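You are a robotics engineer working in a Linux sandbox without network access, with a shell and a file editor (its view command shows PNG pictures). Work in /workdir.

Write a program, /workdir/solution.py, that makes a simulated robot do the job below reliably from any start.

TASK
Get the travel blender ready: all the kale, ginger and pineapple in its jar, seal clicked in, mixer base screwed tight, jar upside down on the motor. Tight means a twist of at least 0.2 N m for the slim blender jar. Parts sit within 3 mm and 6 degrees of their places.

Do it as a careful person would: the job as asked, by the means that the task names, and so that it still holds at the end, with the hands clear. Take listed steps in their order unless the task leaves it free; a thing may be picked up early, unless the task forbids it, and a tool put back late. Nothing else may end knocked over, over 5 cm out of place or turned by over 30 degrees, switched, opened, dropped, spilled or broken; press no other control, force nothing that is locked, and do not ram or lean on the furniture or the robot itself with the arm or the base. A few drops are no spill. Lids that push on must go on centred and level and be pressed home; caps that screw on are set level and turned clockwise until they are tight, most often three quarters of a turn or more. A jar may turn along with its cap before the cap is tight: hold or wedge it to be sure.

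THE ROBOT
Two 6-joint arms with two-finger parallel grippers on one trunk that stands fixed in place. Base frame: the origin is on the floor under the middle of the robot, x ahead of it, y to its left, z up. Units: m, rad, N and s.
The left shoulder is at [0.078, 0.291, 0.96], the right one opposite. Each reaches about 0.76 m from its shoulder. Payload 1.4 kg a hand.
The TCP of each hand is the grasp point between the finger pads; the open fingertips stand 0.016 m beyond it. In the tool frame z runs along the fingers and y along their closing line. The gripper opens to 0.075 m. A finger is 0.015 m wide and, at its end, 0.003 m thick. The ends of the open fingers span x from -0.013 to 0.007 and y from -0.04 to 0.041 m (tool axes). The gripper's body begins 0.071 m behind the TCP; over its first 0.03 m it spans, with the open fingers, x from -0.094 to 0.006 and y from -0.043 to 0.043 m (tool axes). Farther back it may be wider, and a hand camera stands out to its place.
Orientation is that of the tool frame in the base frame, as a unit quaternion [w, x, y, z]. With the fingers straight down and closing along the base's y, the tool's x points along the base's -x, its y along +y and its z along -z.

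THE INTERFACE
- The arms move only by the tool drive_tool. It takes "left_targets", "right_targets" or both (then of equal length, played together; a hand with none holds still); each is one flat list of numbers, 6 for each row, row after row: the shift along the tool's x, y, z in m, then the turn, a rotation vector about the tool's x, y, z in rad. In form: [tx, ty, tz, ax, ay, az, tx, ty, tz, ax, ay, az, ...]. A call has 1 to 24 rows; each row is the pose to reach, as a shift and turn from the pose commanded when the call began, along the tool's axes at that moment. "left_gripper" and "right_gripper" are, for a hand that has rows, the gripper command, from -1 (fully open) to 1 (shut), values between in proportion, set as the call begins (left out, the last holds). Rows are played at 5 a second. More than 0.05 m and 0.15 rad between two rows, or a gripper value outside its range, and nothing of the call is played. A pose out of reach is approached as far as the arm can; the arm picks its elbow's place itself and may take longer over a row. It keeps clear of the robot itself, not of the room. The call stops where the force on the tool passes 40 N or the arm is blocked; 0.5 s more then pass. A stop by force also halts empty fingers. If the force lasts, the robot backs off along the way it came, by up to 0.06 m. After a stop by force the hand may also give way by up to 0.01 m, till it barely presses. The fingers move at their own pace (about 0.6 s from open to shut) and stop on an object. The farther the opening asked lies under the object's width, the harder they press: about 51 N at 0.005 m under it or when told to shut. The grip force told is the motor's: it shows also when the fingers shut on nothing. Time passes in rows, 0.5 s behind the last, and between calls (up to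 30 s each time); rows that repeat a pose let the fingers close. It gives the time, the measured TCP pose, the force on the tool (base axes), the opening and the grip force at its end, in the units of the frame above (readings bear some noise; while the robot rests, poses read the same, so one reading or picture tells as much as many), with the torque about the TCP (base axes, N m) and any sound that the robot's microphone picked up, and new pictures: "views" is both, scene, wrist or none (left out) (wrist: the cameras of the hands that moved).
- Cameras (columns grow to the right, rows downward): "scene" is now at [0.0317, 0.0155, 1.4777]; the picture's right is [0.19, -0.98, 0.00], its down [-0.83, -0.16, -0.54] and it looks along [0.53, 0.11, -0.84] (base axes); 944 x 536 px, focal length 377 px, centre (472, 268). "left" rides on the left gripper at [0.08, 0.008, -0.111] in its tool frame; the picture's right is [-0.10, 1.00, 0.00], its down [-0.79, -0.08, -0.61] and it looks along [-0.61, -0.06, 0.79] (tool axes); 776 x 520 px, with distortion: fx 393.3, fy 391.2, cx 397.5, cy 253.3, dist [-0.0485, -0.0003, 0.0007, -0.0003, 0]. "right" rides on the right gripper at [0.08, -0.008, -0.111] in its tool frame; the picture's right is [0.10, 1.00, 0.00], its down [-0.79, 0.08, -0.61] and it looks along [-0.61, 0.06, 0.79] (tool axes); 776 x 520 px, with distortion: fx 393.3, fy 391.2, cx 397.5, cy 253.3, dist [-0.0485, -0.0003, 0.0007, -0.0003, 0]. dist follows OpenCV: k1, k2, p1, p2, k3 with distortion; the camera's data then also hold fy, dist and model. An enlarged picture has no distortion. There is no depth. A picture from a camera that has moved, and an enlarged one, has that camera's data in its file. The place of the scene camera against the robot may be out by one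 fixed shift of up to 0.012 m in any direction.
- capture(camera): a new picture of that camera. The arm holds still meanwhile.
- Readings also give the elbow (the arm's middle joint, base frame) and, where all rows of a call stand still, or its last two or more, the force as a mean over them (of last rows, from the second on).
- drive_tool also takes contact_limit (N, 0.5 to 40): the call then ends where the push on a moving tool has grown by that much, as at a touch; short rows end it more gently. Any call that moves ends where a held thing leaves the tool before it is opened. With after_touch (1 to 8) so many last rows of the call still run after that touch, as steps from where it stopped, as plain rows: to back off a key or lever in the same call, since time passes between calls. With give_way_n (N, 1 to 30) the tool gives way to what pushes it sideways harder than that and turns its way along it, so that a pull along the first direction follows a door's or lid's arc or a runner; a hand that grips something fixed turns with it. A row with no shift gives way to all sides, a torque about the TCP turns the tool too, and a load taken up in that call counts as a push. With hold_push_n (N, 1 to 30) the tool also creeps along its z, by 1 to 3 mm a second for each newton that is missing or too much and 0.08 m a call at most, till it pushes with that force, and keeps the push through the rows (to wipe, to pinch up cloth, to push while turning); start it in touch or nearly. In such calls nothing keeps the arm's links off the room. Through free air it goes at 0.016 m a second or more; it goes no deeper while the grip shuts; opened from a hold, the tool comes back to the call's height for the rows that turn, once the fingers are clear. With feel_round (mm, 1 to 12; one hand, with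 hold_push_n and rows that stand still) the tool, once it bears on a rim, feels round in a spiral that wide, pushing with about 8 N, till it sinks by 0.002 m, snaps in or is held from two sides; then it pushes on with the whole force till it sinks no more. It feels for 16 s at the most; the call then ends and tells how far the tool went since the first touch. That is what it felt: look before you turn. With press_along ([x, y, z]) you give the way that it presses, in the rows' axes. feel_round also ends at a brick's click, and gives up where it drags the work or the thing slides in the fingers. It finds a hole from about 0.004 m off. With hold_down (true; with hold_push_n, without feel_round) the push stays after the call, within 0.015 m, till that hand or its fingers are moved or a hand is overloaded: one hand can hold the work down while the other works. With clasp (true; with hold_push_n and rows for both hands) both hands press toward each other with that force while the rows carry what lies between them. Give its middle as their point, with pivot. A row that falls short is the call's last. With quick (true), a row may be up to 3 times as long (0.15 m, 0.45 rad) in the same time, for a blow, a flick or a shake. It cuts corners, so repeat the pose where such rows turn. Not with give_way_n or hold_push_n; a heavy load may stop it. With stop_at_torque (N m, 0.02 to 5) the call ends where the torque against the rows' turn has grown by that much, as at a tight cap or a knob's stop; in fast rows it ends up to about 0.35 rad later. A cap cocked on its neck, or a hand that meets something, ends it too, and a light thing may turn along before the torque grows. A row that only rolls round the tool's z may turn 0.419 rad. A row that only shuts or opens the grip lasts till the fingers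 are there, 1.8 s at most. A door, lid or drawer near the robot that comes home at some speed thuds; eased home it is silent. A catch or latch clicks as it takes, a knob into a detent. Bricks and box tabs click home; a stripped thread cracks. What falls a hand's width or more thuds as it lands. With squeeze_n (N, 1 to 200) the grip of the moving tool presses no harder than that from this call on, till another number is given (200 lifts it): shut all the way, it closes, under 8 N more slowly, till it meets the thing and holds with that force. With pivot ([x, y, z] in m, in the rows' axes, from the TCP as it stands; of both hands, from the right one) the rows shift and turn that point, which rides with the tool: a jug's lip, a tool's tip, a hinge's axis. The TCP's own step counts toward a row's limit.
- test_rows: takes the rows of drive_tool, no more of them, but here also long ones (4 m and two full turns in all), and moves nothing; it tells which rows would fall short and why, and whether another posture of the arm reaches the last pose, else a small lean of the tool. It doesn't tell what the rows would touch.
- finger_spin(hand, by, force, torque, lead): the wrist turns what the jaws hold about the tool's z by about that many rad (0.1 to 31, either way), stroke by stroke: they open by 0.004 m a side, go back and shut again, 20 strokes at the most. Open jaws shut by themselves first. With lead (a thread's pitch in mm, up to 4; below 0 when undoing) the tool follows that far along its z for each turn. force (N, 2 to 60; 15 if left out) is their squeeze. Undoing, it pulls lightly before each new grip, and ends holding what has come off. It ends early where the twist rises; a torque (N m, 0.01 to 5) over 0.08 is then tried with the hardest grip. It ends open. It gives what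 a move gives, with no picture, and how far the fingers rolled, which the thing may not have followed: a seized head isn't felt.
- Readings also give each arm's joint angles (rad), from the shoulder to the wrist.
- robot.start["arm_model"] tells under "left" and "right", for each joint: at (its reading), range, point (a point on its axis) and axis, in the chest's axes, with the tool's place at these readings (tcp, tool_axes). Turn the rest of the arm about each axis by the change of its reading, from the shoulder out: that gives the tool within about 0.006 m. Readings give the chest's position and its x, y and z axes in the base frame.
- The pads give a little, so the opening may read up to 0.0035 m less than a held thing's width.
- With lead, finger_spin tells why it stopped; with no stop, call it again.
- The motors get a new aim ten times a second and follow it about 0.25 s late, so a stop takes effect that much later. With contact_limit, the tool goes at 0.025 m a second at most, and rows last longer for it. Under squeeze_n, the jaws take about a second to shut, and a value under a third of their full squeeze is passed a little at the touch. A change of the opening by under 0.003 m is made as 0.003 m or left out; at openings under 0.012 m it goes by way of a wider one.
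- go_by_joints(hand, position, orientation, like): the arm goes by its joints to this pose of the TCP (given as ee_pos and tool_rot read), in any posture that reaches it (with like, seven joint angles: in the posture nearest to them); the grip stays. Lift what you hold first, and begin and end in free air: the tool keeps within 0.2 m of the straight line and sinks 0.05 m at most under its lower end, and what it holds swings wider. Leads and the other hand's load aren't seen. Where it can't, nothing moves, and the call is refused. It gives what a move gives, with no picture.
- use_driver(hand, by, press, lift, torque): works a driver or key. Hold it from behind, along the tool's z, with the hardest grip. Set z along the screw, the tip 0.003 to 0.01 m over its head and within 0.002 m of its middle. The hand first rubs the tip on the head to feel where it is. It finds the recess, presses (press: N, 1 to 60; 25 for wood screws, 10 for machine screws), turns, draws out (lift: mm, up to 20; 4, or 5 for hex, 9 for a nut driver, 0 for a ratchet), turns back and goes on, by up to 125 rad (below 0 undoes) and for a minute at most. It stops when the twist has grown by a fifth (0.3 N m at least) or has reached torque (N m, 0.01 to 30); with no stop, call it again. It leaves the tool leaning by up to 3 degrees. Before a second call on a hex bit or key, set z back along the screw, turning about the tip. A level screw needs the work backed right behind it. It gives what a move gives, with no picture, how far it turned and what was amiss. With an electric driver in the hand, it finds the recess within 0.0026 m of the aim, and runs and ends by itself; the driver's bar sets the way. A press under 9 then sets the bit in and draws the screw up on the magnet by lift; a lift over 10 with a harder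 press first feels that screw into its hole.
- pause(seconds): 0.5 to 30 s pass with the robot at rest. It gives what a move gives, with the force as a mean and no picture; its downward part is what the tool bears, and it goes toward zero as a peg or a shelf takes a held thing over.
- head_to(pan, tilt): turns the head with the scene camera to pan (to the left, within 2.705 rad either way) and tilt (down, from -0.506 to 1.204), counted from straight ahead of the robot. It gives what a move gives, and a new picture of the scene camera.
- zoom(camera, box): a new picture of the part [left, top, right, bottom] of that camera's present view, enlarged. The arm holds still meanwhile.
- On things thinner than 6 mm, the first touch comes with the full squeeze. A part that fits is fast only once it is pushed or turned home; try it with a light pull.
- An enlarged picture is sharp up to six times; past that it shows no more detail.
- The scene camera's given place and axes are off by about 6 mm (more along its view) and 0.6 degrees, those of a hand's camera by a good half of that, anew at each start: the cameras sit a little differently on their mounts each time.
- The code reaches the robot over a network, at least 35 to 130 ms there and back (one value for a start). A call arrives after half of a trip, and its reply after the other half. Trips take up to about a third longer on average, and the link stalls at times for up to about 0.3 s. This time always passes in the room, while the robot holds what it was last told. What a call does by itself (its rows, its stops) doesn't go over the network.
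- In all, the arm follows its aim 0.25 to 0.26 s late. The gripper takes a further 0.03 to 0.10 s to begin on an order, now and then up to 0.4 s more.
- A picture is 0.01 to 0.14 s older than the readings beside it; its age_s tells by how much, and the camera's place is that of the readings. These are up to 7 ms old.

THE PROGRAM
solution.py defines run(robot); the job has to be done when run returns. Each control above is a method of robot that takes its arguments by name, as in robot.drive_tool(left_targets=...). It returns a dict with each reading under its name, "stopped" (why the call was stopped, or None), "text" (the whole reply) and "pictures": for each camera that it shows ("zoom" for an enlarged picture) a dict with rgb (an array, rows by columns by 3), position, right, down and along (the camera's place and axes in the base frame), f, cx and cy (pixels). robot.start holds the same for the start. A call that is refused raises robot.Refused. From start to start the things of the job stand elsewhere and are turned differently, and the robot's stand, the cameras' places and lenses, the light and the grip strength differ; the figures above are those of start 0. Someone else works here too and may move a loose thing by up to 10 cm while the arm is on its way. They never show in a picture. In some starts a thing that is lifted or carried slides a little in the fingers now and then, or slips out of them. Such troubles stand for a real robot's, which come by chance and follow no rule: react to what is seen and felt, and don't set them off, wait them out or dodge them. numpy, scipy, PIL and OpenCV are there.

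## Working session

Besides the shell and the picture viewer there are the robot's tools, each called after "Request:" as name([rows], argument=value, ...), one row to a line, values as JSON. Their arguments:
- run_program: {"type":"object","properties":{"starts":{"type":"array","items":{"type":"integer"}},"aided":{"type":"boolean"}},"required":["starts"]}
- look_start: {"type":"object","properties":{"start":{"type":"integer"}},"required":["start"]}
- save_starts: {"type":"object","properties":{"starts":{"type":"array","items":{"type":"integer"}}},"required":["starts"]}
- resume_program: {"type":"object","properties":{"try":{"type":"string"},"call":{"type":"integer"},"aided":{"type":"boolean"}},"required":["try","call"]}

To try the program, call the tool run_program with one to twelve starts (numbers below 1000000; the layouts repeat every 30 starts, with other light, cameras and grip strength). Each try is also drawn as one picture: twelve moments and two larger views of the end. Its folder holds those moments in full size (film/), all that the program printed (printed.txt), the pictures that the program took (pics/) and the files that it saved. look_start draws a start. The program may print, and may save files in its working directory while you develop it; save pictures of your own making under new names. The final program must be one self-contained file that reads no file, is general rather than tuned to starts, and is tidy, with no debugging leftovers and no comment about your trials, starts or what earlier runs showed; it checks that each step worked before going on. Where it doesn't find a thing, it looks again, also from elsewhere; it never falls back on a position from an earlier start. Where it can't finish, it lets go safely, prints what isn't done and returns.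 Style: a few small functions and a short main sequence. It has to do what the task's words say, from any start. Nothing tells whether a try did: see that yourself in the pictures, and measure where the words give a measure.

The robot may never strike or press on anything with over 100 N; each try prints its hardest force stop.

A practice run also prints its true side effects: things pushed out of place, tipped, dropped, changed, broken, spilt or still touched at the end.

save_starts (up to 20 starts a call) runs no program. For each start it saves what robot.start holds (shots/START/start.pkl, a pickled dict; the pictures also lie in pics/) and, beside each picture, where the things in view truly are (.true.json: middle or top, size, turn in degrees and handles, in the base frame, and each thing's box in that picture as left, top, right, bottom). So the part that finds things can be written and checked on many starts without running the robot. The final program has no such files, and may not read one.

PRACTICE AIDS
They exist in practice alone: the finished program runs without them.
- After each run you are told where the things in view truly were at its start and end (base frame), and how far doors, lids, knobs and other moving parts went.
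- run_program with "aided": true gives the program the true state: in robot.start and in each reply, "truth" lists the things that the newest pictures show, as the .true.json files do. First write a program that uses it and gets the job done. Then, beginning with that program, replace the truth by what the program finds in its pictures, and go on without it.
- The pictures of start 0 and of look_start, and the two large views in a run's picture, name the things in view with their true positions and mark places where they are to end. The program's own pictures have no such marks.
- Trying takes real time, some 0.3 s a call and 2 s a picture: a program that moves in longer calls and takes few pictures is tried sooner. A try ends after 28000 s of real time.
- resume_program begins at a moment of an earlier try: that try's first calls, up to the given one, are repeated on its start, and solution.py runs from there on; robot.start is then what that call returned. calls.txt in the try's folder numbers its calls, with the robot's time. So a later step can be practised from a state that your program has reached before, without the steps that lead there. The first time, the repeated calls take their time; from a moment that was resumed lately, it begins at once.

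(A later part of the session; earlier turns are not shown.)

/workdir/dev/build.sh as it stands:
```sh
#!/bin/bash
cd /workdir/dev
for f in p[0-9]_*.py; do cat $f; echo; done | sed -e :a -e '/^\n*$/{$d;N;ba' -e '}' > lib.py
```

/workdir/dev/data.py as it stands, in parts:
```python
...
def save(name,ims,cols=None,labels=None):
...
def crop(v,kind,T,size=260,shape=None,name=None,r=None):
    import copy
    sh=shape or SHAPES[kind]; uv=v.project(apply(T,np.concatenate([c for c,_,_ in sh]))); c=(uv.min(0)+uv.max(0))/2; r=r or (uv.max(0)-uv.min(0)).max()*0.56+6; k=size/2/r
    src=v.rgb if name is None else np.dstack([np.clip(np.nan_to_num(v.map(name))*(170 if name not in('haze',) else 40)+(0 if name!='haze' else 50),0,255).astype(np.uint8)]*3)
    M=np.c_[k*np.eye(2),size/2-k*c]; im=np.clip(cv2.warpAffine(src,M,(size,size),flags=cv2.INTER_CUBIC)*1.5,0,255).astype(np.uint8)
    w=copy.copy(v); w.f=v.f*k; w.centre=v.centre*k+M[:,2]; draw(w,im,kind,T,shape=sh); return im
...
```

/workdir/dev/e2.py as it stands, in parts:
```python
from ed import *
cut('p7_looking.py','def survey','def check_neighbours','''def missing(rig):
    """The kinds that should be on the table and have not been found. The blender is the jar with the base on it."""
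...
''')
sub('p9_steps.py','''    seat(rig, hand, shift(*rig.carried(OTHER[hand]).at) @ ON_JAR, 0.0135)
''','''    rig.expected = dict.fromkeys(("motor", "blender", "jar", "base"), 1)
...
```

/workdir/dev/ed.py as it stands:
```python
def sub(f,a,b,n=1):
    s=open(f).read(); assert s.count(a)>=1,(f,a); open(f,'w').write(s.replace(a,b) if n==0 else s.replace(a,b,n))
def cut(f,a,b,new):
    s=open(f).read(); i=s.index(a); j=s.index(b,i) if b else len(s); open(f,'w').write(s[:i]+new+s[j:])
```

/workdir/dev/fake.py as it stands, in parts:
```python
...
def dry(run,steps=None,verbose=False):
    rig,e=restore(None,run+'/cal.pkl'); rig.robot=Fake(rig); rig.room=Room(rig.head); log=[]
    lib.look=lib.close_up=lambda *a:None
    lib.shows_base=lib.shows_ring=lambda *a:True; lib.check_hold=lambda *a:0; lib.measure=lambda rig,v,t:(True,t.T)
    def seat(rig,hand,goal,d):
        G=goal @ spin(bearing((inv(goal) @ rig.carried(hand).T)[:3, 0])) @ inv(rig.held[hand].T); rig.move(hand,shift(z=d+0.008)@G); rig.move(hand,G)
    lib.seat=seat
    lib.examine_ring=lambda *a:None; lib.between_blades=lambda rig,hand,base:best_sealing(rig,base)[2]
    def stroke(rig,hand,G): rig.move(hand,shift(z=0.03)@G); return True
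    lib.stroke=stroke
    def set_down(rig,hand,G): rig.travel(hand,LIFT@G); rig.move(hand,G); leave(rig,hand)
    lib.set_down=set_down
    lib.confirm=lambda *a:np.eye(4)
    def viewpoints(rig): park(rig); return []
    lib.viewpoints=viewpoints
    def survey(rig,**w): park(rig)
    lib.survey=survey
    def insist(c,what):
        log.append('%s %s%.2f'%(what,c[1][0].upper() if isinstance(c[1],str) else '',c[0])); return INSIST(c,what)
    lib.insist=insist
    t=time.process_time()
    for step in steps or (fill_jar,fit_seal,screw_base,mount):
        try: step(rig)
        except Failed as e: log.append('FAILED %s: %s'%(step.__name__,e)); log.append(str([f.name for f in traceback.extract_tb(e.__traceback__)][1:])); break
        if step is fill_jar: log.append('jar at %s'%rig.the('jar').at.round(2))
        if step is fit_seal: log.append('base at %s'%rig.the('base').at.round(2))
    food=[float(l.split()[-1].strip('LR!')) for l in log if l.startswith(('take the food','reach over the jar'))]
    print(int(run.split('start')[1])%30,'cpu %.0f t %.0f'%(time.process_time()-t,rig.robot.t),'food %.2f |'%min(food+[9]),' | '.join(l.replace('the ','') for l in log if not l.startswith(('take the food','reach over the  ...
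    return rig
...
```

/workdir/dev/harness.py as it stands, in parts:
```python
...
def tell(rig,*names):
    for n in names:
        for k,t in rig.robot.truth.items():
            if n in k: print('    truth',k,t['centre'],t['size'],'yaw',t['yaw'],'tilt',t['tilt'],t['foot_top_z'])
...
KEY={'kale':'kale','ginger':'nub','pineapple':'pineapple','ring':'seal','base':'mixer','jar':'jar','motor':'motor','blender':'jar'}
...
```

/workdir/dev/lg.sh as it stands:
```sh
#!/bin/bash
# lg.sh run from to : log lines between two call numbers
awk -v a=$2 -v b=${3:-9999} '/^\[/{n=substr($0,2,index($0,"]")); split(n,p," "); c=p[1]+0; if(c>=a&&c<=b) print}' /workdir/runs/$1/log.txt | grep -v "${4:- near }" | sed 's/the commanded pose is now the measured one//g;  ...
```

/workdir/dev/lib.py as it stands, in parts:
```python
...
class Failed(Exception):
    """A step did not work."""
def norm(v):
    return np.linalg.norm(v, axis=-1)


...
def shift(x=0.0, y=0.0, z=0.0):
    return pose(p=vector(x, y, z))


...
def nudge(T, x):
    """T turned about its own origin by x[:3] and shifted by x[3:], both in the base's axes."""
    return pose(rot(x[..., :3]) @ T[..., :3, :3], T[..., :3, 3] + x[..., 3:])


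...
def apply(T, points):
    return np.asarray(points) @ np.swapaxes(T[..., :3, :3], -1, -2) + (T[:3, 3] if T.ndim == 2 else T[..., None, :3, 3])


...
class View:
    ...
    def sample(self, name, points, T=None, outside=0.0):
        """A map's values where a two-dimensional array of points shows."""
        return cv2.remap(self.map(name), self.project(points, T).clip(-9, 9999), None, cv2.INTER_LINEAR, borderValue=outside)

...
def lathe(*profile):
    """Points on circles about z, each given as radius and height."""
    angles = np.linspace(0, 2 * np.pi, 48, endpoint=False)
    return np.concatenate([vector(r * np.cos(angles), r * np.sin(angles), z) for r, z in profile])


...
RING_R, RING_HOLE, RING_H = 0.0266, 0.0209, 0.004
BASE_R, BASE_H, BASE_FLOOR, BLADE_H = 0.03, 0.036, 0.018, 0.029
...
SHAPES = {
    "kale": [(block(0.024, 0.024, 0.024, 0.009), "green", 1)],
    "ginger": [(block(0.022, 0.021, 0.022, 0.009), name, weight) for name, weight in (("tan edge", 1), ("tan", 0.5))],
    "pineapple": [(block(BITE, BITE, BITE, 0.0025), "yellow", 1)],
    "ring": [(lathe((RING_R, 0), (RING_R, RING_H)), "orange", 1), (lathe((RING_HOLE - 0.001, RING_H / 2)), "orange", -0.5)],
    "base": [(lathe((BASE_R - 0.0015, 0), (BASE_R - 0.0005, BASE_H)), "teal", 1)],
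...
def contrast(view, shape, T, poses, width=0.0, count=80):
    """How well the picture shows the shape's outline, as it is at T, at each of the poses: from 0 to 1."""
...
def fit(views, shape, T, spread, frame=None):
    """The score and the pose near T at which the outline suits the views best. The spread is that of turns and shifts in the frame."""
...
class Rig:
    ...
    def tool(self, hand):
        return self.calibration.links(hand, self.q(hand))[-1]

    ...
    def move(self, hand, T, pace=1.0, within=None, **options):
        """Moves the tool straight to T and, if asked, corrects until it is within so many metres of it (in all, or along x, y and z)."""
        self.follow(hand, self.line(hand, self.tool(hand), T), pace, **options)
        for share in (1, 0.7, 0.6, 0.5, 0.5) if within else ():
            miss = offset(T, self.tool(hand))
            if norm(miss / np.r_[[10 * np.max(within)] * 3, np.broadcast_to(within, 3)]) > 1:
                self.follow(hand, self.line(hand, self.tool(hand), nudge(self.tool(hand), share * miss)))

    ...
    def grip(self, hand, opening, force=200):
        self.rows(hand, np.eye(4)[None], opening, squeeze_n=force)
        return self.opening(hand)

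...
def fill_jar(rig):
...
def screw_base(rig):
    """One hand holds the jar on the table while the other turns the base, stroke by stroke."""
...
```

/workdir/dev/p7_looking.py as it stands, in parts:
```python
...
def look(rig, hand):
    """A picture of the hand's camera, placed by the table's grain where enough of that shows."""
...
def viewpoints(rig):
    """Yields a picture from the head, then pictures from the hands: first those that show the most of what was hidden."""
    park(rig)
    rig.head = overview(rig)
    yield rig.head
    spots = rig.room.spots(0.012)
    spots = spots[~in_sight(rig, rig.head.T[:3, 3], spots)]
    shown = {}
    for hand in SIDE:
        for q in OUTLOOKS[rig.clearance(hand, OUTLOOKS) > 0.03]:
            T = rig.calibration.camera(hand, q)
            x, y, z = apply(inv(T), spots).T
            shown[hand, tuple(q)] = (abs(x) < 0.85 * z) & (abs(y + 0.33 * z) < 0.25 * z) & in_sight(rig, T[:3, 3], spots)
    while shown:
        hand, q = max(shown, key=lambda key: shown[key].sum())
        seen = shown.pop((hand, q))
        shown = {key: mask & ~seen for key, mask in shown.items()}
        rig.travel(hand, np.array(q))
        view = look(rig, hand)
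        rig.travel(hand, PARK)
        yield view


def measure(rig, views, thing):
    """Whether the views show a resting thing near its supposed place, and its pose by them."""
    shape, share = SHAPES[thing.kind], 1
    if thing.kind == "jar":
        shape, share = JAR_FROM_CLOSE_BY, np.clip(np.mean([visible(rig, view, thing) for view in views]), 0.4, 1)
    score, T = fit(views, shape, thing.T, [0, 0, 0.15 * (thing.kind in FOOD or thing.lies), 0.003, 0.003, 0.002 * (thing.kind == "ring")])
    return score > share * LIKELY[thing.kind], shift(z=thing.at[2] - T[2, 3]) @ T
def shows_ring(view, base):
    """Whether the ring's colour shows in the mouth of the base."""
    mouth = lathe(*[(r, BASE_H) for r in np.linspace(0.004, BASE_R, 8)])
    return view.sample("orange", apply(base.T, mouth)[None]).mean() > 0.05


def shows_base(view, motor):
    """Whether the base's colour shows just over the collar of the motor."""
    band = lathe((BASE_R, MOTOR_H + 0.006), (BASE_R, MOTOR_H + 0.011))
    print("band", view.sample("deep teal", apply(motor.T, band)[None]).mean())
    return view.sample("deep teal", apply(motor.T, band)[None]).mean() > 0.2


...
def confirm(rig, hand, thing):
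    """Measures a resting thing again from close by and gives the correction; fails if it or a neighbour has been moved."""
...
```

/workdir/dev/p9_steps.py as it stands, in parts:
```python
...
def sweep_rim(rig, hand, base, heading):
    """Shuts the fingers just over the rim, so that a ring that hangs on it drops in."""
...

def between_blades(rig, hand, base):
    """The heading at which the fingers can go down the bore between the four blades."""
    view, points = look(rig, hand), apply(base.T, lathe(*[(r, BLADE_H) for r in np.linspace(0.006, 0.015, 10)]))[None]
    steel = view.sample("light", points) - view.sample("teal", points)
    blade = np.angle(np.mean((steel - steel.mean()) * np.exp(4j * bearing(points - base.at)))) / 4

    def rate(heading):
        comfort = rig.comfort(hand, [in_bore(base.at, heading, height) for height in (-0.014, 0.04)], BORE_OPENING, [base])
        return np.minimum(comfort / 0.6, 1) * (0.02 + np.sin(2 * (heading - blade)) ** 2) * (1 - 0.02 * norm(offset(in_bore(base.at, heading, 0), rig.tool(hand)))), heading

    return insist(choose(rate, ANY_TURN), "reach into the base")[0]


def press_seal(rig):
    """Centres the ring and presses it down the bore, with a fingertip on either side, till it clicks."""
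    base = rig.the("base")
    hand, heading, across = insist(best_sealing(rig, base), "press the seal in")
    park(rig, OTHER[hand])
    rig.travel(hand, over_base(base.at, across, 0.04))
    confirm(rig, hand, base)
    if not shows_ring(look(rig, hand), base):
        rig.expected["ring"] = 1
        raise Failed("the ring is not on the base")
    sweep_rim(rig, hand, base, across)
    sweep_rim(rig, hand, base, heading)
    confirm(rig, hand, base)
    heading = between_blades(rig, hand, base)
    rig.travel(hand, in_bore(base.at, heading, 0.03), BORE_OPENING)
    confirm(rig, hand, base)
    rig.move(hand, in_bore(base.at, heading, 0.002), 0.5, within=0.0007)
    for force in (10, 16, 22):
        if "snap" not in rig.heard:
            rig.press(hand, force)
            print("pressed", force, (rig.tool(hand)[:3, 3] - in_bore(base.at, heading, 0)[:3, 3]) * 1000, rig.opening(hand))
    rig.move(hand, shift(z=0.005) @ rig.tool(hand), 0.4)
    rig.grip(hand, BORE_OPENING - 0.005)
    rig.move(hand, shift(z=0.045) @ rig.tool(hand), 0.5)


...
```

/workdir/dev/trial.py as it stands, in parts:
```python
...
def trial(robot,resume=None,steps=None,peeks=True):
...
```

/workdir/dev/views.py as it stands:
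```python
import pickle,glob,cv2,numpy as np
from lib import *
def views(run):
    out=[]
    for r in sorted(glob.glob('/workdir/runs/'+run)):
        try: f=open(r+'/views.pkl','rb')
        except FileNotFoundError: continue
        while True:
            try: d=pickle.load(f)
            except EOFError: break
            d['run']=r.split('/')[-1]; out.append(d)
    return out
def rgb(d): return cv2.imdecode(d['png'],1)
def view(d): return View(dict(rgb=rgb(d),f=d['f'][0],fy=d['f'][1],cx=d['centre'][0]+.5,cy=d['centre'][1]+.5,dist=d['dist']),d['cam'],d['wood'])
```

```bash
cd /workdir/dev; cat > /tmp/t.py <<'EOF'
from views import *
import gc,glob
res=[]
for run in sorted(glob.glob('/workdir/runs/0[4-7]*_start*/views.pkl')):
    run=run.split('/')[3]
    if int(run[:3])<45: continue
    log=open('/workdir/runs/%s/log.txt'%run).read().split('\n')
    ns=[int(l[1:].split()[0]) for l in log if ' press_seal ' in l and '!' not in l and l.startswith('[')]
    out=[]
    if not ns: continue
    for d in views(run):
        if d['kind']=='base' and (d['label']=='confirm' and any(0<d['n']-n<8 for n in ns)):
            r=[t for t in d['truth'] or [] if 'seal' in t['name']]; b=[t for t in d['truth'] or [] if 'mixer' in t['name']]
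            if not r or not b: continue
            v=view(d); T=d['T']
            rim=apply(T,lathe((0.029,BASE_H),(0.031,BASE_H)))[None]
            hole=apply(T,lathe(*[(r,BASE_FLOOR+RING_H) for r in (0.006,0.010,0.013,0.016)]))[None]
            top=(r[0]['foot_top_z'][1]-b[0]['foot_top_z'][1])*1000
            res.append((top,(v.sample('orange',rim)>0.7).mean(),(v.sample('orange',hole)>0.7).mean(),run))
    gc.collect()
print(len(res))
for r in res:
    if r[0]>-12 or r[1]>0 or r[2]>0: print('%.0f %.2f %.2f %s'%r)
EOF
PYTHONPATH=.:$PYTHONPATH timeout 550 python3 /tmp/t.py; W=190 ./lg.sh 074_start334 300 400 ' near \|^$\|   fit \| truth ' | head -70
```

```text
84
5 0.28 0.11 046_start140
5 0.29 0.13 046_start140
5 0.31 0.12 046_start140
5 0.14 0.00 046_start154
6 0.00 0.00 048_start150
5 0.30 0.12 054_start150
5 0.12 0.00 054_start171
8 0.00 0.01 054_start181
-13 0.00 0.01 056_start160
10 0.20 0.02 060_start315
9 0.00 0.00 067_start321
4 0.31 0.10 074_start333
[301 502s] survey 
[306 502s] things plate@[ 0.723 -0.181 0.74 ] rail@[ 0.732 -0.189 0.74 ] rail@[ 0.715 -0.173 0.74 ] motor@[0.545 0.069 0.74 ] jar@[0.307 0.143 0.752] base@[ 0.452 -0.157 0.74 ]
[306 502s] screw_base 
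[306 502s] plan screw the base on 0.83
[306 502s] fetch left base@[ 0.452 -0.157 0.74 ] T[0. 0. 0.008] z[0. 0. 1.] 
[306 502s] plan take the base 0.99
[306 502s] take right base@[ 0.452 -0.157 0.74 ] T[ 0.451 -0.157 0.766] z[ 0.08 -0.01 -1. ] 
[306 502s] grasp right base@[ 0.452 -0.157 0.74 ] T[ 0.451 -0.157 0.766] z[ 0.08 -0.01 -1. ] 
[310 517s] close_on right base@[ 0.451 -0.156 0.74 ] T[ 0.45 -0.156 0.766] z[ 0.08 -0.01 -1. ] 
[315 525s] closed base [ 0.5 0.1 -0.8] [ 0.9 -0.7 -0.3] 0.0591 tilt 0.00
[316 525s] [316] drive_tool {} -> stopped in row 3 (right hand): the held thing left the tool; 
[316 527s] ! take call 316 the right hand lost its hold
[316 527s] Trying again, since the right hand lost its hold.
[316 527s] free_hands 
[319 533s] survey 
[324 533s] things plate@[ 0.723 -0.181 0.74 ] rail@[ 0.732 -0.189 0.74 ] rail@[ 0.715 -0.173 0.74 ] motor@[0.545 0.069 0.74 ] jar@[0.308 0.143 0.752] base@[ 0.448 -0.146 0.74 ]
[324 533s] screw_base 
[324 533s] plan screw the base on 0.73
[324 533s] fetch left base@[ 0.448 -0.146 0.74 ] T[0. 0. 0.008] z[0. 0. 1.] 
[324 533s] plan take the base 0.98
[324 533s] take right base@[ 0.448 -0.146 0.74 ] T[ 0.449 -0.146 0.766] z[-0.04 0.09 -0.99] 
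[324 533s] grasp right base@[ 0.448 -0.146 0.74 ] T[ 0.449 -0.146 0.766] z[-0.04 0.09 -0.99] 
[328 556s] close_on right base@[ 0.448 -0.146 0.74 ] T[ 0.448 -0.146 0.766] z[-0.04 0.09 -0.99] 
[332 563s] closed base [-0.1 0.8 -0.3] [0.5 1.1 0.6] 0.0593 tilt 0.00
[334 564s] in hand base err [ 1. -0. 3.] open 0.0593 29.6
[334 564s] hand_over right T[0. 0. 0.008] z[0. 0. 1.] 
[334 564s] offer right T[0. 0. 0.008] z[0. 0. 1.] 
[334 564s] plan hand the base over 0.80
[338 572s] hold base [0.24 0.68 0.68 0.67]
[338 572s] hold moved 3.3 before err [ 0. -4. -0.] after err [ 1. -2. 1.]
[343 580s] hold base [0.56 0.72 0.73 0.67]
[343 580s] hold moved 2.6 before err [ 1. -2. -1.] after err [ 3. -2. -1.]
[344 583s] close_on left base@[ 0.376 -0.05 1.036] T[ 0.376 -0.058 1.036] z[-0.09 -1. 0.04] 
[348 588s] closed base [-0. -0.3 0.1] [-0.4 -0.5 -0.3] 0.0596 tilt -0.00
[349 588s] in hand base err [ 3. -1. 0.] open 0.0593 30.3
[353 595s] in hand base err [ 2. -1. -0.] open 0.0596 29.5
[353 595s] stand by 1.0 [0.414 0.297 0.798] [0.308 0.143 0.752]
[354 595s] [354] drive_tool {} -> stopped in row 7 (left hand): the held thing left the tool; heard: thud | 
[354 598s] ! screw_base call 354 the left hand lost its hold
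[354 598s] Trying again, since the left hand lost its hold.
[354 598s] free_hands 
[357 604s] survey 
[362 604s] things plate@[ 0.723 -0.181 0.74 ] rail@[ 0.732 -0.189 0.74 ] rail@[ 0.715 -0.173 0.74 ] motor@[0.545 0.069 0.74 ] jar@[0.308 0.143 0.752] base@[0.461 0.317 0.74 ]
[362 604s] screw_base 
[362 604s] plan screw the base on 1.00
[362 604s] fetch left base@[0.461 0.317 0.74 ] T[0. 0. 0.008] z[0. 0. 1.] 
[362 604s] plan take the base 0.93
[362 604s] take left base@[0.461 0.317 0.74 ] T[0.458 0.317 0.766] z[ 0.35 0.02 -0.94] 
[362 604s] grasp left base@[0.461 0.317 0.74 ] T[0.458 0.317 0.766] z[ 0.35 0.02 -0.94] 
[366 625s] close_on left base@[0.46 0.317 0.74 ] T[0.458 0.317 0.766] z[ 0.35 0.02 -0.94] 
[369 631s] closed base [0.5 0.2 0.6] [0.5 0.2 0.6] 0.0593 tilt 0.00
[371 632s] in hand base err [-1. 1. 1.] open 0.0593 29.8
[371 632s] put_down left 
[373 632s] hold base [0.59 0.81 0.8 0.76]
[373 632s] hold moved 2.5 before err [-1. 1. 1.] after err [-2. -1. 2.]
[373 632s] plan put the base down 0.94
[373 632s] set_down left T[ 0.358 -0.07 0.77 ] z[ 0.03 -0.36 -0.93] 
[377 648s] set down [ 2.183 0.802 -1.871]
[377 648s] leave left 
[378 648s] in hand base err [-1. 0. 2.] open 0.0591 29.2
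[380 651s] plan take the base 1.00
[380 651s] take right base@[ 0.359 -0.07 0.74 ] T[ 0.359 -0.07 0.766] z[ 0.01 0.01 -1. ] 
[380 651s] grasp right base@[ 0.359 -0.07 0.74 ] T[ 0.359 -0.07 0.766] z[ 0.01 0.01 -1. ] 
[384 660s] close_on right base@[ 0.362 -0.07 0.74 ] T[ 0.362 -0.07 0.766] z[ 0.01 0.01 -1. ] 
[391 669s] closed base [ 0.6 0.1 -0. ] [ 0.4 0.4 -0. ] 0.0591 tilt 0.00
[393 670s] in hand base err [ 0. -1. 1.] open 0.0591 29.5
[393 670s] hand_over right T[0. 0. 0.008] z[0. 0. 1.] 
[393 670s] offer right T[0. 0. 0.008] z[0. 0. 1.] 
[393 670s] plan hand the base over 0.80
[396 676s] hold base [0.59 0.57 0.58 0.56]
```

```bash
cd /workdir/dev; cat > /tmp/t.py <<'EOF'
from views import *
import gc,glob,data
ims=[];labels=[]
for run in '048_start150 054_start181 067_start321 074_start333 074_start337 074_start339 054_start171 060_start315'.split():
    log=open('/workdir/runs/%s/log.txt'%run).read().split('\n')
    n=[int(l[1:].split()[0]) for l in log if ' press_seal ' in l and '!' not in l and l.startswith('[')][0]
    d=[d for d in views(run) if d['kind']=='base' and d['label']=='confirm' and 0<d['n']-n<8][0]
    v=view(d); ims.append(data.crop(v,'base',d['T'],300,r=v.f[0]*0.045/norm(d['T'][:3,3]-v.T[:3,3]))); labels.append(run)
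data.save('a',ims,4,labels)
EOF
PYTHONPATH=.:$PYTHONPATH timeout 550 python3 /tmp/t.py
```

```text
(no output)
```

View /workdir/pics/a.png

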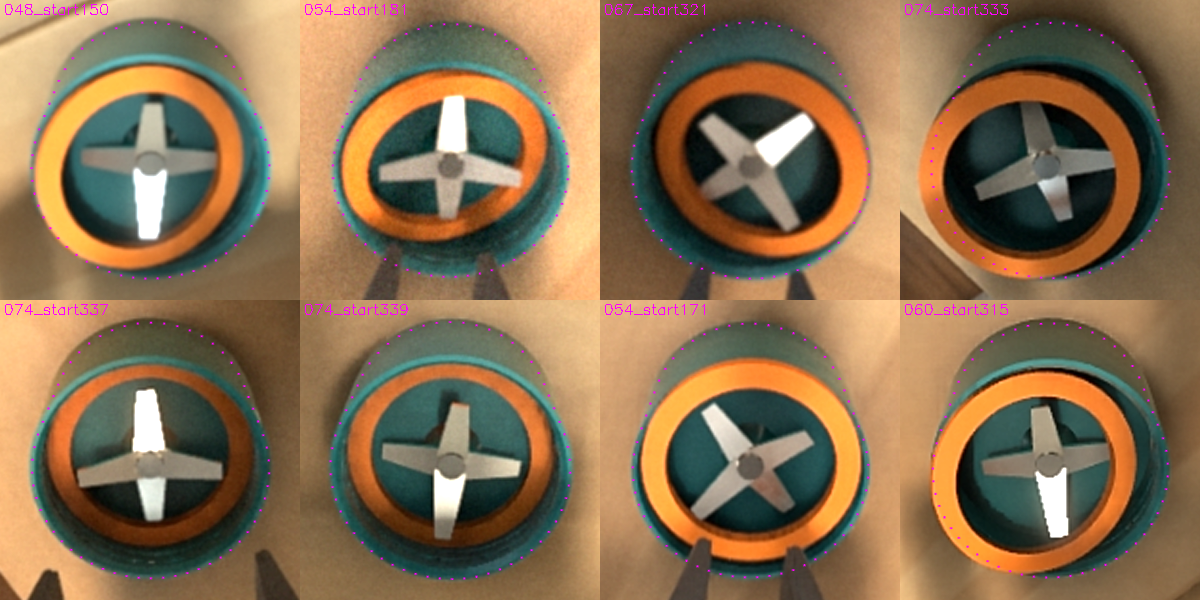

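```bash
cd /workdir/dev; cat > /tmp/t.py <<'EOF'
from views import *
import gc,glob
res=[]
for run in sorted(glob.glob('/workdir/runs/0[4-7]*_start*/views.pkl')):
    run=run.split('/')[3]
    if int(run[:3])<45: continue
    log=open('/workdir/runs/%s/log.txt'%run).read().split('\n')
    ns=[int(l[1:].split()[0]) for l in log if ' press_seal ' in l and '!' not in l and l.startswith('[')]
    if not ns: continue
    for d in views(run):
        if d['kind']=='base' and (d['label']=='confirm' and any(0<d['n']-n<8 for n in ns)):
            r=[t for t in d['truth'] or [] if 'seal' in t['name']]; b=[t for t in d['truth'] or [] if 'mixer' in t['name']]
            if not r or not b: continue
            v=view(d); T=d['T']
            top=(r[0]['foot_top_z'][1]-b[0]['foot_top_z'][1])*1000
            S=T@shift(z=BASE_FLOOR)
            res.append((top,fit([v],SHAPES['ring'],S,[0,0,0,0.0005,0.0005,0.0005])[0],contrast(v,SHAPES['ring'],S,S[None],0.001)[0],contrast(v,SHAPES['ring'],S,S[None],0.0015)[0],run))
    gc.collect()
print(len(res))
for r in sorted(res,key=lambda r:r[1])[:22]: print('%.0f %.2f %.2f %.2f %s'%r)
print([ '%.2f %.2f %.2f'%r[1:4] for r in res if r[0]>-12])
print(np.percentile([r[1:4] for r in res if r[0]<-12],[0,5,25,50],0).round(2))
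EOF
PYTHONPATH=.:$PYTHONPATH timeout 550 python3 /tmp/t.py
```

```text
84
5 -0.02 -0.05 -0.07 046_start140
5 -0.01 -0.04 -0.06 046_start140
5 -0.01 -0.05 -0.05 046_start140
5 -0.00 -0.02 -0.05 054_start150
4 0.04 -0.03 -0.02 074_start333
10 0.06 0.04 0.04 060_start315
6 0.07 0.05 0.07 048_start150
8 0.26 0.16 0.24 054_start181
5 0.28 0.13 0.21 046_start154
5 0.31 0.25 0.33 054_start171
-13 0.38 0.36 0.48 060_start309
-13 0.40 0.38 0.49 054_start158
-13 0.40 0.40 0.53 074_start327
-13 0.42 0.37 0.51 056_start165
-13 0.43 0.39 0.53 074_start340
-13 0.43 0.40 0.57 056_start164
-13 0.44 0.42 0.55 060_start315
-13 0.44 0.40 0.56 056_start164
-13 0.44 0.42 0.56 060_start335
-13 0.44 0.40 0.52 058_start303
-13 0.45 0.37 0.53 058_start301
-13 0.45 0.42 0.56 067_start323
['-0.01 -0.05 -0.05', '-0.01 -0.04 -0.06', '-0.02 -0.05 -0.07', '0.28 0.13 0.21', '0.07 0.05 0.07', '-0.00 -0.02 -0.05', '0.31 0.25 0.33', '0.26 0.16 0.24', '0.06 0.04 0.04', '0.47 0.17 0.26', '0.04 -0.03 -0.02']
[[0.38 0.36 0.47]
 [0.43 0.37 0.49]
 [0.46 0.41 0.56]
 [0.48 0.44 0.59]]
```

```bash
cd /workdir/dev; python3 - <<'EOF'
from ed import *
sub('p7_looking.py','''def shows_base(view, motor):''','''def shows_ring_down(view, base):
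    """Whether the ring lies flat at the bottom of the base."""
    T = base.T @ shift(z=BASE_FLOOR)
    print("ring down", contrast(view, SHAPES["ring"], T, T[None], 0.0015)[0])
    return contrast(view, SHAPES["ring"], T, T[None], 0.0015)[0] > 0.42


def shows_base(view, motor):''')
sub('p9_steps.py','''    if not shows_ring(look(rig, hand), base):
        rig.expected["ring"] = 1
        raise Failed("the ring is not on the base")
    sweep_rim(rig, hand, base, across)
    sweep_rim(rig, hand, base, heading)
    confirm(rig, hand, base)
    heading = between_blades(rig, hand, base)
''','''    view = look(rig, hand)
    if not shows_ring(view, base):
        rig.expected["ring"] = 1
        raise Failed("the ring is not on the base")
    for way in (across, heading):
        if not shows_ring_down(view, base):
            sweep_rim(rig, hand, base, way)
            confirm(rig, hand, base)
            view = look(rig, hand)
    heading = between_blades(rig, hand, base, view)
''')
sub('p9_steps.py','''def between_blades(rig, hand, base):''','''def between_blades(rig, hand, base, view):''')
sub('p9_steps.py','''    view, points = look(rig, hand), apply(base.T,''','''    points = apply(base.T,''')
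sub('fake.py','lambda rig,hand,base:best','lambda rig,hand,base,v:best')
sub('fake.py','lib.shows_base=lib','lib.shows_ring_down=lib.shows_base=lib')
EOF
./build.sh; W=190 ./lg.sh 074_start340 203 232 ' near \|^$\|   fit \| truth ' | head -30; echo;  W=190 ./lg.sh 074_start331 100 125 ' near \|^$\|   fit \| truth ' | head -24
```

```text
[205 366s] close_on left kale@[0.191 0.094 0.74 ] T[0.194 0.096 0.763] z[-0.37 -0.16 -0.92] 
[212 374s] closed kale [-0.4 -0.6 0.3] [-1.8 -0.6 -0.5] 0.0294 tilt -0.39
[214 377s] ! close_on call 214 the fingers did not close on the kale
[214 377s] Trying again, since the fingers did not close on the kale.
[214 377s] free_hands 
[216 383s] survey 
[221 383s] things motor@[0.474 0.132 0.74 ] jar@[0.311 0.204 0.752] base@[ 0.429 -0.055 0.74 ] ring@[ 0.626 -0.068 0.755] plate@[ 0.626 -0.068 0.74 ] rail@[ 0.637 -0.074 0.74 ] rail@[ 0.616 
[221 383s] fill_jar 
[221 383s] put_in T[0.195 0.094 0.763] z[-0.36 0.16 -0.92] left kale@[0.192 0.096 0.74 ] 
[221 383s] plan reach over the jar 1.01
[221 383s] take left kale@[0.192 0.096 0.74 ] T[0.195 0.094 0.763] z[-0.36 0.16 -0.92] 
[221 383s] grasp left kale@[0.192 0.096 0.74 ] T[0.195 0.094 0.763] z[-0.36 0.16 -0.92] 
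[224 400s] close_on left kale@[0.19 0.096 0.74 ] T[0.193 0.095 0.763] z[-0.36 0.16 -0.92] 
[227 406s] closed kale [0. 0.5 0.5] [-0.1 1.2 -0.1] 0.0272 tilt 0.38
[229 407s] in hand kale err [1. 4. 0.] open 0.0272 5.0

[103 198s] closed kale [-0.1 0.5 0.5] [-0. 0.5 0.5] 0.0241 tilt -0.00
[105 199s] in hand kale err [-2. 0. 1.] open 0.0241 7.3
[109 204s] [109] drive_tool {} -> stopped in row 3 (left hand): the held thing left the tool; heard: thud | 
[109 208s] ! put_in call 109 the left hand lost its hold
[109 208s] Trying again, since the left hand lost its hold.
[109 208s] free_hands 
[112 215s] survey 
[117 215s] things motor@[0.554 0.138 0.74 ] jar@[0.312 0.201 0.752] base@[ 0.483 -0.108 0.74 ] ring@[ 0.74 -0.054 0.755] plate@[ 0.74 -0.054 0.74 ] rail@[ 0.748 -0.063 0.74 ] rail@[ 0.731 -0
[117 215s] fill_jar 
[117 215s] put_in T[0.466 0.258 0.764] z[-0. 0. -1.] left ginger@[0.466 0.258 0.74 ] 
[117 215s] plan reach over the jar 1.01
[117 215s] take left ginger@[0.466 0.258 0.74 ] T[0.466 0.258 0.764] z[-0. 0. -1.] 
[117 215s] grasp left ginger@[0.466 0.258 0.74 ] T[0.466 0.258 0.764] z[-0. 0. -1.] 
[121 231s] close_on left ginger@[0.468 0.258 0.74 ] T[0.468 0.258 0.764] z[-0. 0. -1.] 
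```

```bash
cd /workdir/dev; grep -h CHECKP ../runs/074_start327/log.txt ../runs/074_start337/log.txt; cat > drop.py <<'EOF'
"""development only: lets a thing fall once, to practise the recovery"""
from trial import *
def drop_once(kind,move,after='take'):
    def prep(rig):
        f=getattr(lib,after); done=[]
        def g(rig,hand,*a):
            r=f(rig,hand,*a); hand=hand if rig.held[hand] else OTHER[hand]
            if not done and rig.held[hand].kind==kind:
                done.append(1); rig.move(hand,nudge(rig.tool(hand),np.array(move,float))); rig.held[hand]=None; rig.grip(hand,GRIPS[kind].opening); rig.do('pause',seconds=1); rig.grip(hand,0)
                rig.do('capture',camera='scene'); tell(rig,KEY[kind]); raise Failed('test drop')
            return r
        setattr(lib,after,g)
    return prep
EOF
cat > /workdir/solution.py <<'EOF'
import sys; sys.path.insert(0,'/workdir/dev')
from drop import *
def run(robot): trial(robot,'/workdir/runs/074_start327/fill_jar.pkl',[drop_once('ring',[0,0,0,-0.09,0.02,0.03]),'fit_seal'],peeks=False)
EOF
```

```text
[ 50 106s]  CHECKPOINT cal call 50
[222 390s]  CHECKPOINT fill_jar call 222
[304 506s]  CHECKPOINT fit_seal call 304
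[403 674s]  CHECKPOINT screw_base call 403
[467 795s]  CHECKPOINT mount call 467
[ 50 109s]  CHECKPOINT cal call 50
[225 408s]  CHECKPOINT fill_jar call 225
[310 536s]  CHECKPOINT fit_seal call 310
[416 719s]  CHECKPOINT screw_base call 416
[474 811s]  CHECKPOINT mount call 474
```

Request:
resume_program(try="074_start327", call=222, aided=true)

```text
start 327: the program ran to its end; ended at 511 s after 80 calls; force stops 0; side effects: none; picture: runs/075_start327/film.png
truly, at the start (base frame, m): small mixer base middle [0.364, 0.007, 0.758], turned 2.0 degrees; pineapple cube middle [0.382, 0.342, 0.752], turned 92.0 degrees; pineapple cube middle [0.446, -0.021, 0.752], turned 48.0 degrees; pineapple cube middle [0.502, -0.116, 0.752], turned -16.0 degrees; ginger nub middle [0.499, 0.05, 0.751], turned 86.0 degrees; kale wad middle [0.265, 0.387, 0.752], turned -41.0 degrees; kale wad middle [0.483, 0.301, 0.752], turned 7.0 degrees; kale wad middle [0.389, 0.226, 0.764], turned -65.0 degrees; seal ring middle [0.602, -0.177, 0.757], turned -62.0 degrees; slim blender jar middle [0.68, 0.052, 0.817], turned 114.0 degrees; small chopping board middle [0.339, 0.219, 0.746], turned -45.0 degrees; travel blender motor middle [0.548, 0.138, 0.791], turned -45.0 degrees; ginger shot pack middle [0.244, 0.477, 0.758], turned 43.0 degrees
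truly, at the end (base frame, m): small mixer base middle [0.364, 0.007, 0.758], turned 2.0 degrees; pineapple cube middle [0.288, 0.274, 0.837], turned -14.0 degrees; pineapple cube middle [0.272, 0.261, 0.813], turned 166.0 degrees; ginger nub middle [0.29, 0.247, 0.831], turned -144.0 degrees; kale wad middle [0.292, 0.249, 0.791], turned 84.0 degrees; seal ring middle [0.364, 0.007, 0.76], turned -62.0 degrees; slim blender jar middle [0.285, 0.261, 0.829], turned 57.0 degrees; small chopping board middle [0.34, 0.219, 0.746], turned -45.0 degrees; travel blender motor middle [0.548, 0.138, 0.791], turned -45.0 degrees; drying rest middle [0.603, -0.178, 0.747], turned -62.0 degrees
truly, parts that move: green mailer back wall turns from 90 (shut) to 0 (open) degrees: -0 at the start, -0 to -0 on the way, -0 at the end; green mailer lid turns from 90 (shut) to 0 (open) degrees: -0 at the start, -0 to -0 on the way, -0 at the end; green mailer tuck flap turns from 90 (shut) to 0 (open) degrees: 0 at the start, 0 to 0 on the way, 0 at the end
  ! lay_seal call 246 test drop
cpu 45 rss 259 MB
```

```bash
cd /workdir/dev; W=190 ./lg.sh 075_start327 236 310 ' near \|^$\|   fit ' | head -60
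```

```text
[240 420s] closed ring [-0.4 0.2 -0.6] [ 0.1 0.3 -0.3] 0.0056 tilt 0.00
[243 423s] [243] drive_tool {'squeeze_n': 200, 'right_gripper': 0.6} -> None heard: thud
[246 427s] truth seal ring [0.51, -0.158, 0.742] [0.054, 0.052, 0.004] yaw -64.0 tilt 0 [0.74, 0.744]
[246 427s] ! lay_seal call 246 test drop
[246 427s] Trying again, since test drop.
[246 427s] free_hands 
[249 433s] survey 
[254 433s] things plate@[ 0.599 -0.178 0.74 ] rail@[ 0.605 -0.188 0.74 ] rail@[ 0.594 -0.167 0.74 ] motor@[0.546 0.137 0.74 ] jar@[0.284 0.259 0.752] base@[0.362 0.006 0.74 ] ring@[ 0.497 -0
[254 433s] fit_seal 
[254 433s] lay_seal 
[254 433s] examine_ring ring@[ 0.497 -0.155 0.755] 
[254 433s] plan look at the ring 1.10
[257 443s] plan move the ring 0.97
[257 443s] take right ring@[ 0.507 -0.158 0.74 ] T[ 0.527 -0.145 0.755] z[ 0.12 -0.27 -0.96] 
[257 443s] grasp right ring@[ 0.507 -0.158 0.74 ] T[ 0.527 -0.145 0.755] z[ 0.12 -0.27 -0.96] 
[260 451s] close_on right ring@[ 0.507 -0.158 0.74 ] T[ 0.527 -0.144 0.755] z[ 0.12 -0.27 -0.96] 
[267 460s] closed ring [-0.3 -0.2 -0.6] [ 0. -0.9 -0.6] 0.0053 tilt 0.00
[273 463s] hold ring [0.8 0.82 0.81 0.8 ]
[273 463s] hold moved 0.0 before err [-0. -1. -1.] after err [-0. -1. -1.]
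[283 479s] press_seal 
[283 479s] plan press the seal in 1.00
[288 489s] ring down 0.5733387
[288 489s] ring down 0.5733387
[288 489s] plan reach into the base 1.01
[298 502s] [298] drive_tool {'hold_push_n': 10, 'press_along': [0.2195960557026293, 0.0014533631888020634, 0.975589801123038]} -> None heard: snap
[299 508s] pressed 10 [ 0.332 0.039 -16.819] 0.0371
[302 511s] CHECKPOINT fit_seal call 302
[302 511s] cpu 45 rss 259 MB
```

```bash
cd /workdir/dev; cat > /workdir/solution.py <<'EOF'
import sys; sys.path.insert(0,'/workdir/dev')
from drop import *
def run(robot): trial(robot,'/workdir/runs/074_start337/screw_base.pkl',[drop_once('blender',[0,0,0,0,0,0.001],'offer'),'mount'],peeks=False)
EOF
```

```text
(no output)
```

Request:
resume_program(try="074_start337", call=416, aided=true)

```text
start 337: the program ran to its end; ended at 895 s after 69 calls; force stops 0; side effects: tb base on the floor; tb seal on the floor; tb jar on the floor; tb pineapple1 on the floor; tb pineapple2 on the floor; tb pineapple3 on the floor; picture: runs/076_start337/film.png
truly, at the start (base frame, m): small mixer base middle [0.314, 0.059, 0.758], turned -159.0 degrees; pineapple cube middle [0.457, 0.296, 0.752], turned 44.0 degrees; pineapple cube middle [0.46, 0.021, 0.752], turned -172.0 degrees; pineapple cube middle [0.517, -0.046, 0.752], turned 23.0 degrees; ginger nub middle [0.28, 0.123, 0.751], turned 67.0 degrees; kale wad middle [0.368, 0.346, 0.752], turned -167.0 degrees; kale wad middle [0.493, 0.241, 0.752], turned 14.0 degrees; kale wad middle [0.321, 0.391, 0.752], turned 176.0 degrees; seal ring middle [0.72, -0.119, 0.757], turned -32.0 degrees; slim blender jar middle [0.637, 0.018, 0.817], turned 164.0 degrees; small chopping board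 middle [0.339, 0.219, 0.746], turned -45.0 degrees; travel blender motor middle [0.548, 0.138, 0.791], turned -45.0 degrees; ginger shot pack middle [0.244, 0.477, 0.758], turned 43.0 degrees; leaflet middle [0.658, 0.355, 0.873], turned -60.0 degrees
truly, at the end (base frame, m): small mixer base middle [0.335, -0.198, 0.03], turned -30.0 degrees; pineapple cube middle [0.264, -0.299, 0.035], turned -120.0 degrees; pineapple cube middle [0.296, -0.284, 0.033], turned 101.0 degrees; pineapple cube middle [0.299, -0.256, 0.016], turned -29.0 degrees; ginger nub middle [0.256, -0.318, 0.017], turned 50.0 degrees; kale wad middle [0.28, -0.304, 0.016], turned -28.0 degrees; kale wad middle [0.279, -0.277, 0.019], turned 151.0 degrees; kale wad middle [0.275, -0.329, 0.024], turned 59.0 degrees; seal ring middle [0.334, -0.2, 0.03], turned 150.0 degrees; slim blender jar middle [0.294, -0.269, 0.03], turned -30.0 degrees
truly, parts that move: green mailer back wall turns from 90 (shut) to 0 (open) degrees: -0 at the start, -0 to -0 on the way, -0 at the end; green mailer lid turns from 90 (shut) to 0 (open) degrees: -0 at the start, -0 to -0 on the way, -0 at the end; green mailer tuck flap turns from 90 (shut) to 0 (open) degrees: 0 at the start, 0 to 0 on the way, 0 at the end; green mailer right lid wing turns from 90 (shut) to 0 (open) degrees: 0 at the start, 0 to 0 on the way, 0 at the end; green mailer right inner wall turns from 90 (shut) to 0 (open) degrees: 0 at the start, 0 to 0 on the way, 0 at the end; green mailer right wall top turns from 90 (shut) to 0 (open) degrees: 0 at the start, 0 to 0 on the way, 0 at the end
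  ! hand_over call 441 test drop
  ! fetch call 449 there is no room to take the blender
  ! fetch call 455 there is no room to take the blender
  ! fetch call 461 there is no room to take the blender
  ! fetch call 467 there is no room to take the blender
  ! fetch call 473 there is no room to take the blender
  ! fetch call 479 there is no room to take the blender
  ! fetch call 485 there is no room to take the blender
cpu 138 rss 281 MB
```

```bash
cd /workdir/dev; W=230 ./lg.sh 076_start337 416 456 ' near \|^$\|   fit ' | head -40; ls ../runs/076_start337/film
```

```text
[416 719s] free_hands 
[418 726s] survey 
[423 726s] things plate@[ 0.718 -0.124 0.74 ] rail@[ 0.728 -0.13 0.74 ] rail@[ 0.708 -0.117 0.74 ] motor@[0.549 0.134 0.74 ] blender@[0.34 0.221 0.752]
[423 726s] mount 
[423 726s] plan reach over the motor 0.95
[423 726s] fetch left blender@[0.34 0.221 0.752] T[-0.001 -0. 0.02 ] z[0.55 0.23 0.81] 
[423 726s] plan take the blender 1.00
[423 726s] take right blender@[0.34 0.221 0.752] T[0.34 0.217 0.869] z[-0.01 0.66 -0.75] 
[423 726s] grasp right blender@[0.34 0.221 0.752] T[0.34 0.217 0.869] z[-0.01 0.66 -0.75] 
[426 737s] close_on right blender@[0.34 0.221 0.752] T[0.34 0.217 0.869] z[-0.01 0.66 -0.75] 
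[434 747s] closed blender [-0.2 0.5 -0.4] [-0.5 0.6 -0.4] 0.0592 tilt -0.00
[435 748s] hand_over right T[-0.001 -0. 0.02 ] z[0.55 0.23 0.81] 
[435 748s] offer right T[-0.001 -0. 0.02 ] z[0.55 0.23 0.81] 
[435 748s] plan hand the blender over 0.93
[438 756s] [438] drive_tool {'squeeze_n': 200, 'right_gripper': -1.0} -> None heard: thud, thud
[441 760s] truth slim blender jar [0.294, -0.269, 0.03] [0.06, 0.06, 0.155] yaw -30.0 tilt 90 [-0.011, 0.07]
[441 760s] ! hand_over call 441 test drop
[441 760s] Trying again, since test drop.
[441 760s] free_hands 
[444 769s] survey 
[449 769s] things plate@[ 0.718 -0.124 0.74 ] rail@[ 0.728 -0.13 0.74 ] rail@[ 0.708 -0.117 0.74 ] motor@[0.549 0.134 0.74 ] blender@[0.758 0.507 0.77 ]
[449 769s] mount 
[449 769s] plan reach over the motor 0.95
[449 769s] fetch left blender@[0.758 0.507 0.77 ] T[-0.001 -0.001 0.02 ] z[0.53 0.26 0.81] 
[449 769s] plan take the blender -11.44
[449 769s] ! fetch call 449 there is no room to take the blender
[449 769s] Trying again, since there is no room to take the blender.
[449 769s] free_hands 
[450 791s] survey 
[455 791s] things plate@[ 0.718 -0.124 0.74 ] rail@[ 0.728 -0.13 0.74 ] rail@[ 0.708 -0.117 0.74 ] motor@[0.549 0.134 0.74 ] blender@[0.758 0.507 0.77 ]
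[455 791s] mount 
[455 791s] plan reach over the motor 0.95
[455 791s] fetch left blender@[0.758 0.507 0.77 ] T[-0.001 -0. 0.02 ] z[0.54 0.25 0.81] 
[455 791s] plan take the blender -10.93
[455 791s] ! fetch call 455 there is no room to take the blender
[455 791s] Trying again, since there is no room to take the blender.
[455 791s] free_hands 
[456 811s] survey 
00_0s.png
01_53s.png
02_88s.png
03_146s.png
04_209s.png
05_301s.png
06_374s.png
07_521s.png
08_726s.png
09_811s.png
10_852s.png
11_895s.png
```

View /workdir/runs/076_start337/film.png

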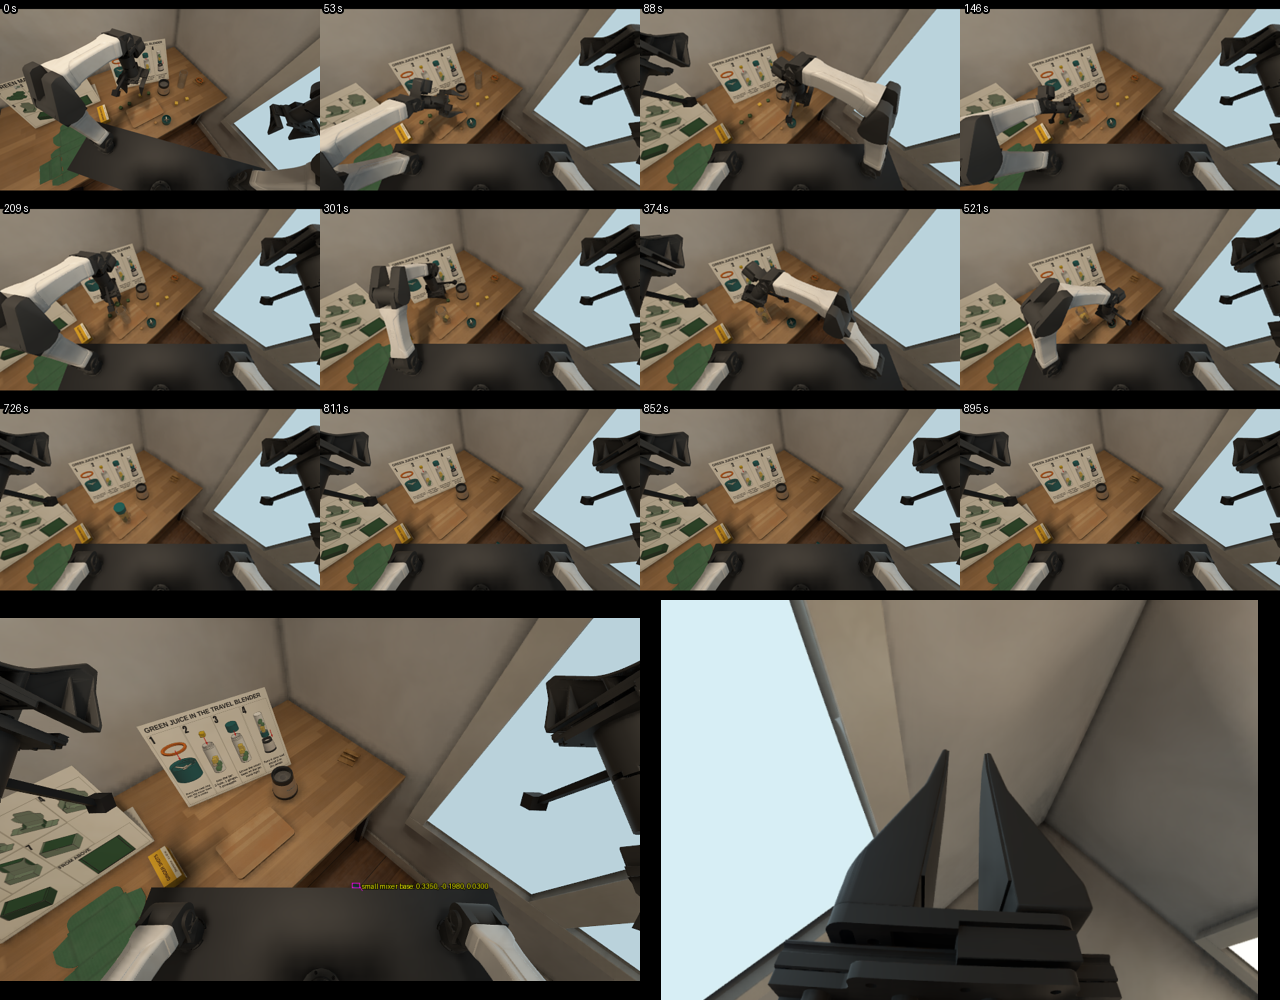

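```bash
cd /workdir/runs; for f in $(grep -l "left the tool" 0[4-7]*/log.txt); do awk -v f=${f%/*} '/ closed /{k=$0; sub(/.* closed /,"",k); split(k,p," "); kind=p[1]; n=$0; sub(/^\[ */,"",n); split(n,q," "); t0=q[2]+0} /left the tool/{n=$0; sub(/^\[ */,"",n); split(n,q," "); s=$0; sub(/.*stopped in/,"",s); print f,kind,"after",q[2]-t0,"s at",q[2],substr(s,1,70)}' $f; done; ls -d 0[4-7]*_start*/mount.pkl | wc -l; grep -h "hand_over\|  offer" 074*/log.txt | wc -l; grep -h "close_on.*blender@\|close_on.*base@" 074*/log.txt | awk '{print $0}' | grep -o "\(blender\|base\)@\[[^]]*\]" | awk -F'[][]' '{split($2,p," "); if (p[3]>0.8) print $0}' | tr '\n' ' '
```

```text
048_start151 ring after 31 s at 196s]  row 1 (right hand): the held thing left the tool; the commanded pose 
048_start164 base after 0 s at 114s]  row 3 (left hand): the held thing left the tool; the commanded pose i
054_start171 ring after 22 s at 133s]  row 1 (right hand): the held thing left the tool; the commanded pose 
056_start167 ring after 9 s at 120s]  row 1 (right hand): the held thing left the tool; the commanded pose 
067_start318 base after 0 s at 569s]  row 3 (left hand): the held thing left the tool; the commanded pose i
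067_start322 base after 6 s at 544s]  row 5 (left hand): the held thing left the tool; the commanded pose i
067_start325 base after 7 s at 588s]  row 7 (left hand): the held thing left the tool; the commanded pose i
067_start325 base after 7 s at 649s]  row 5 (left hand): the held thing left the tool; the commanded pose i
074_start331 kale after 6 s at 204s]  row 3 (left hand): the held thing left the tool; the commanded pose i
074_start334 base after 0 s at 525s]  row 3 (right hand): the held thing left the tool; the commanded pose 
074_start334 base after 7 s at 595s]  row 7 (left hand): the held thing left the tool; the commanded pose i
73
47
base@[0.324 0.025 1.027] blender@[0.464 0.043 0.877] base@[ 0.348 -0.016  1.038] blender@[ 0.332 -0.029  0.876] base@[0.405 0.078 0.959] blender@[ 0.353 -0.096  0.901] base@[0.339 0.016 1.008] blender@[0.415 0.016 0.868] base@[0.302 0.005 1.02 ] blender@[0.455 0.031 0.929] base@[0.342 0.003 0.995] blender@[0.44  0.046 0.915] base@[ 0.376 -0.05   1.036] base@[ 0.331 -0.014  1.008] blender@[0.423 0.01  0.884] base@[0.406 0.032 0.963] blender@[ 0.489 -0.035  0.918] base@[ 0.442 -0.007  0.943] blender@[ 0.436 -0.073  0.879] base@[ 0.336 -0.02   0.989] blender@[0.464 0.098 0.934] base@[0.35  0.065 0.977] blender@[ 0.378 -0.073  0.855] 
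```

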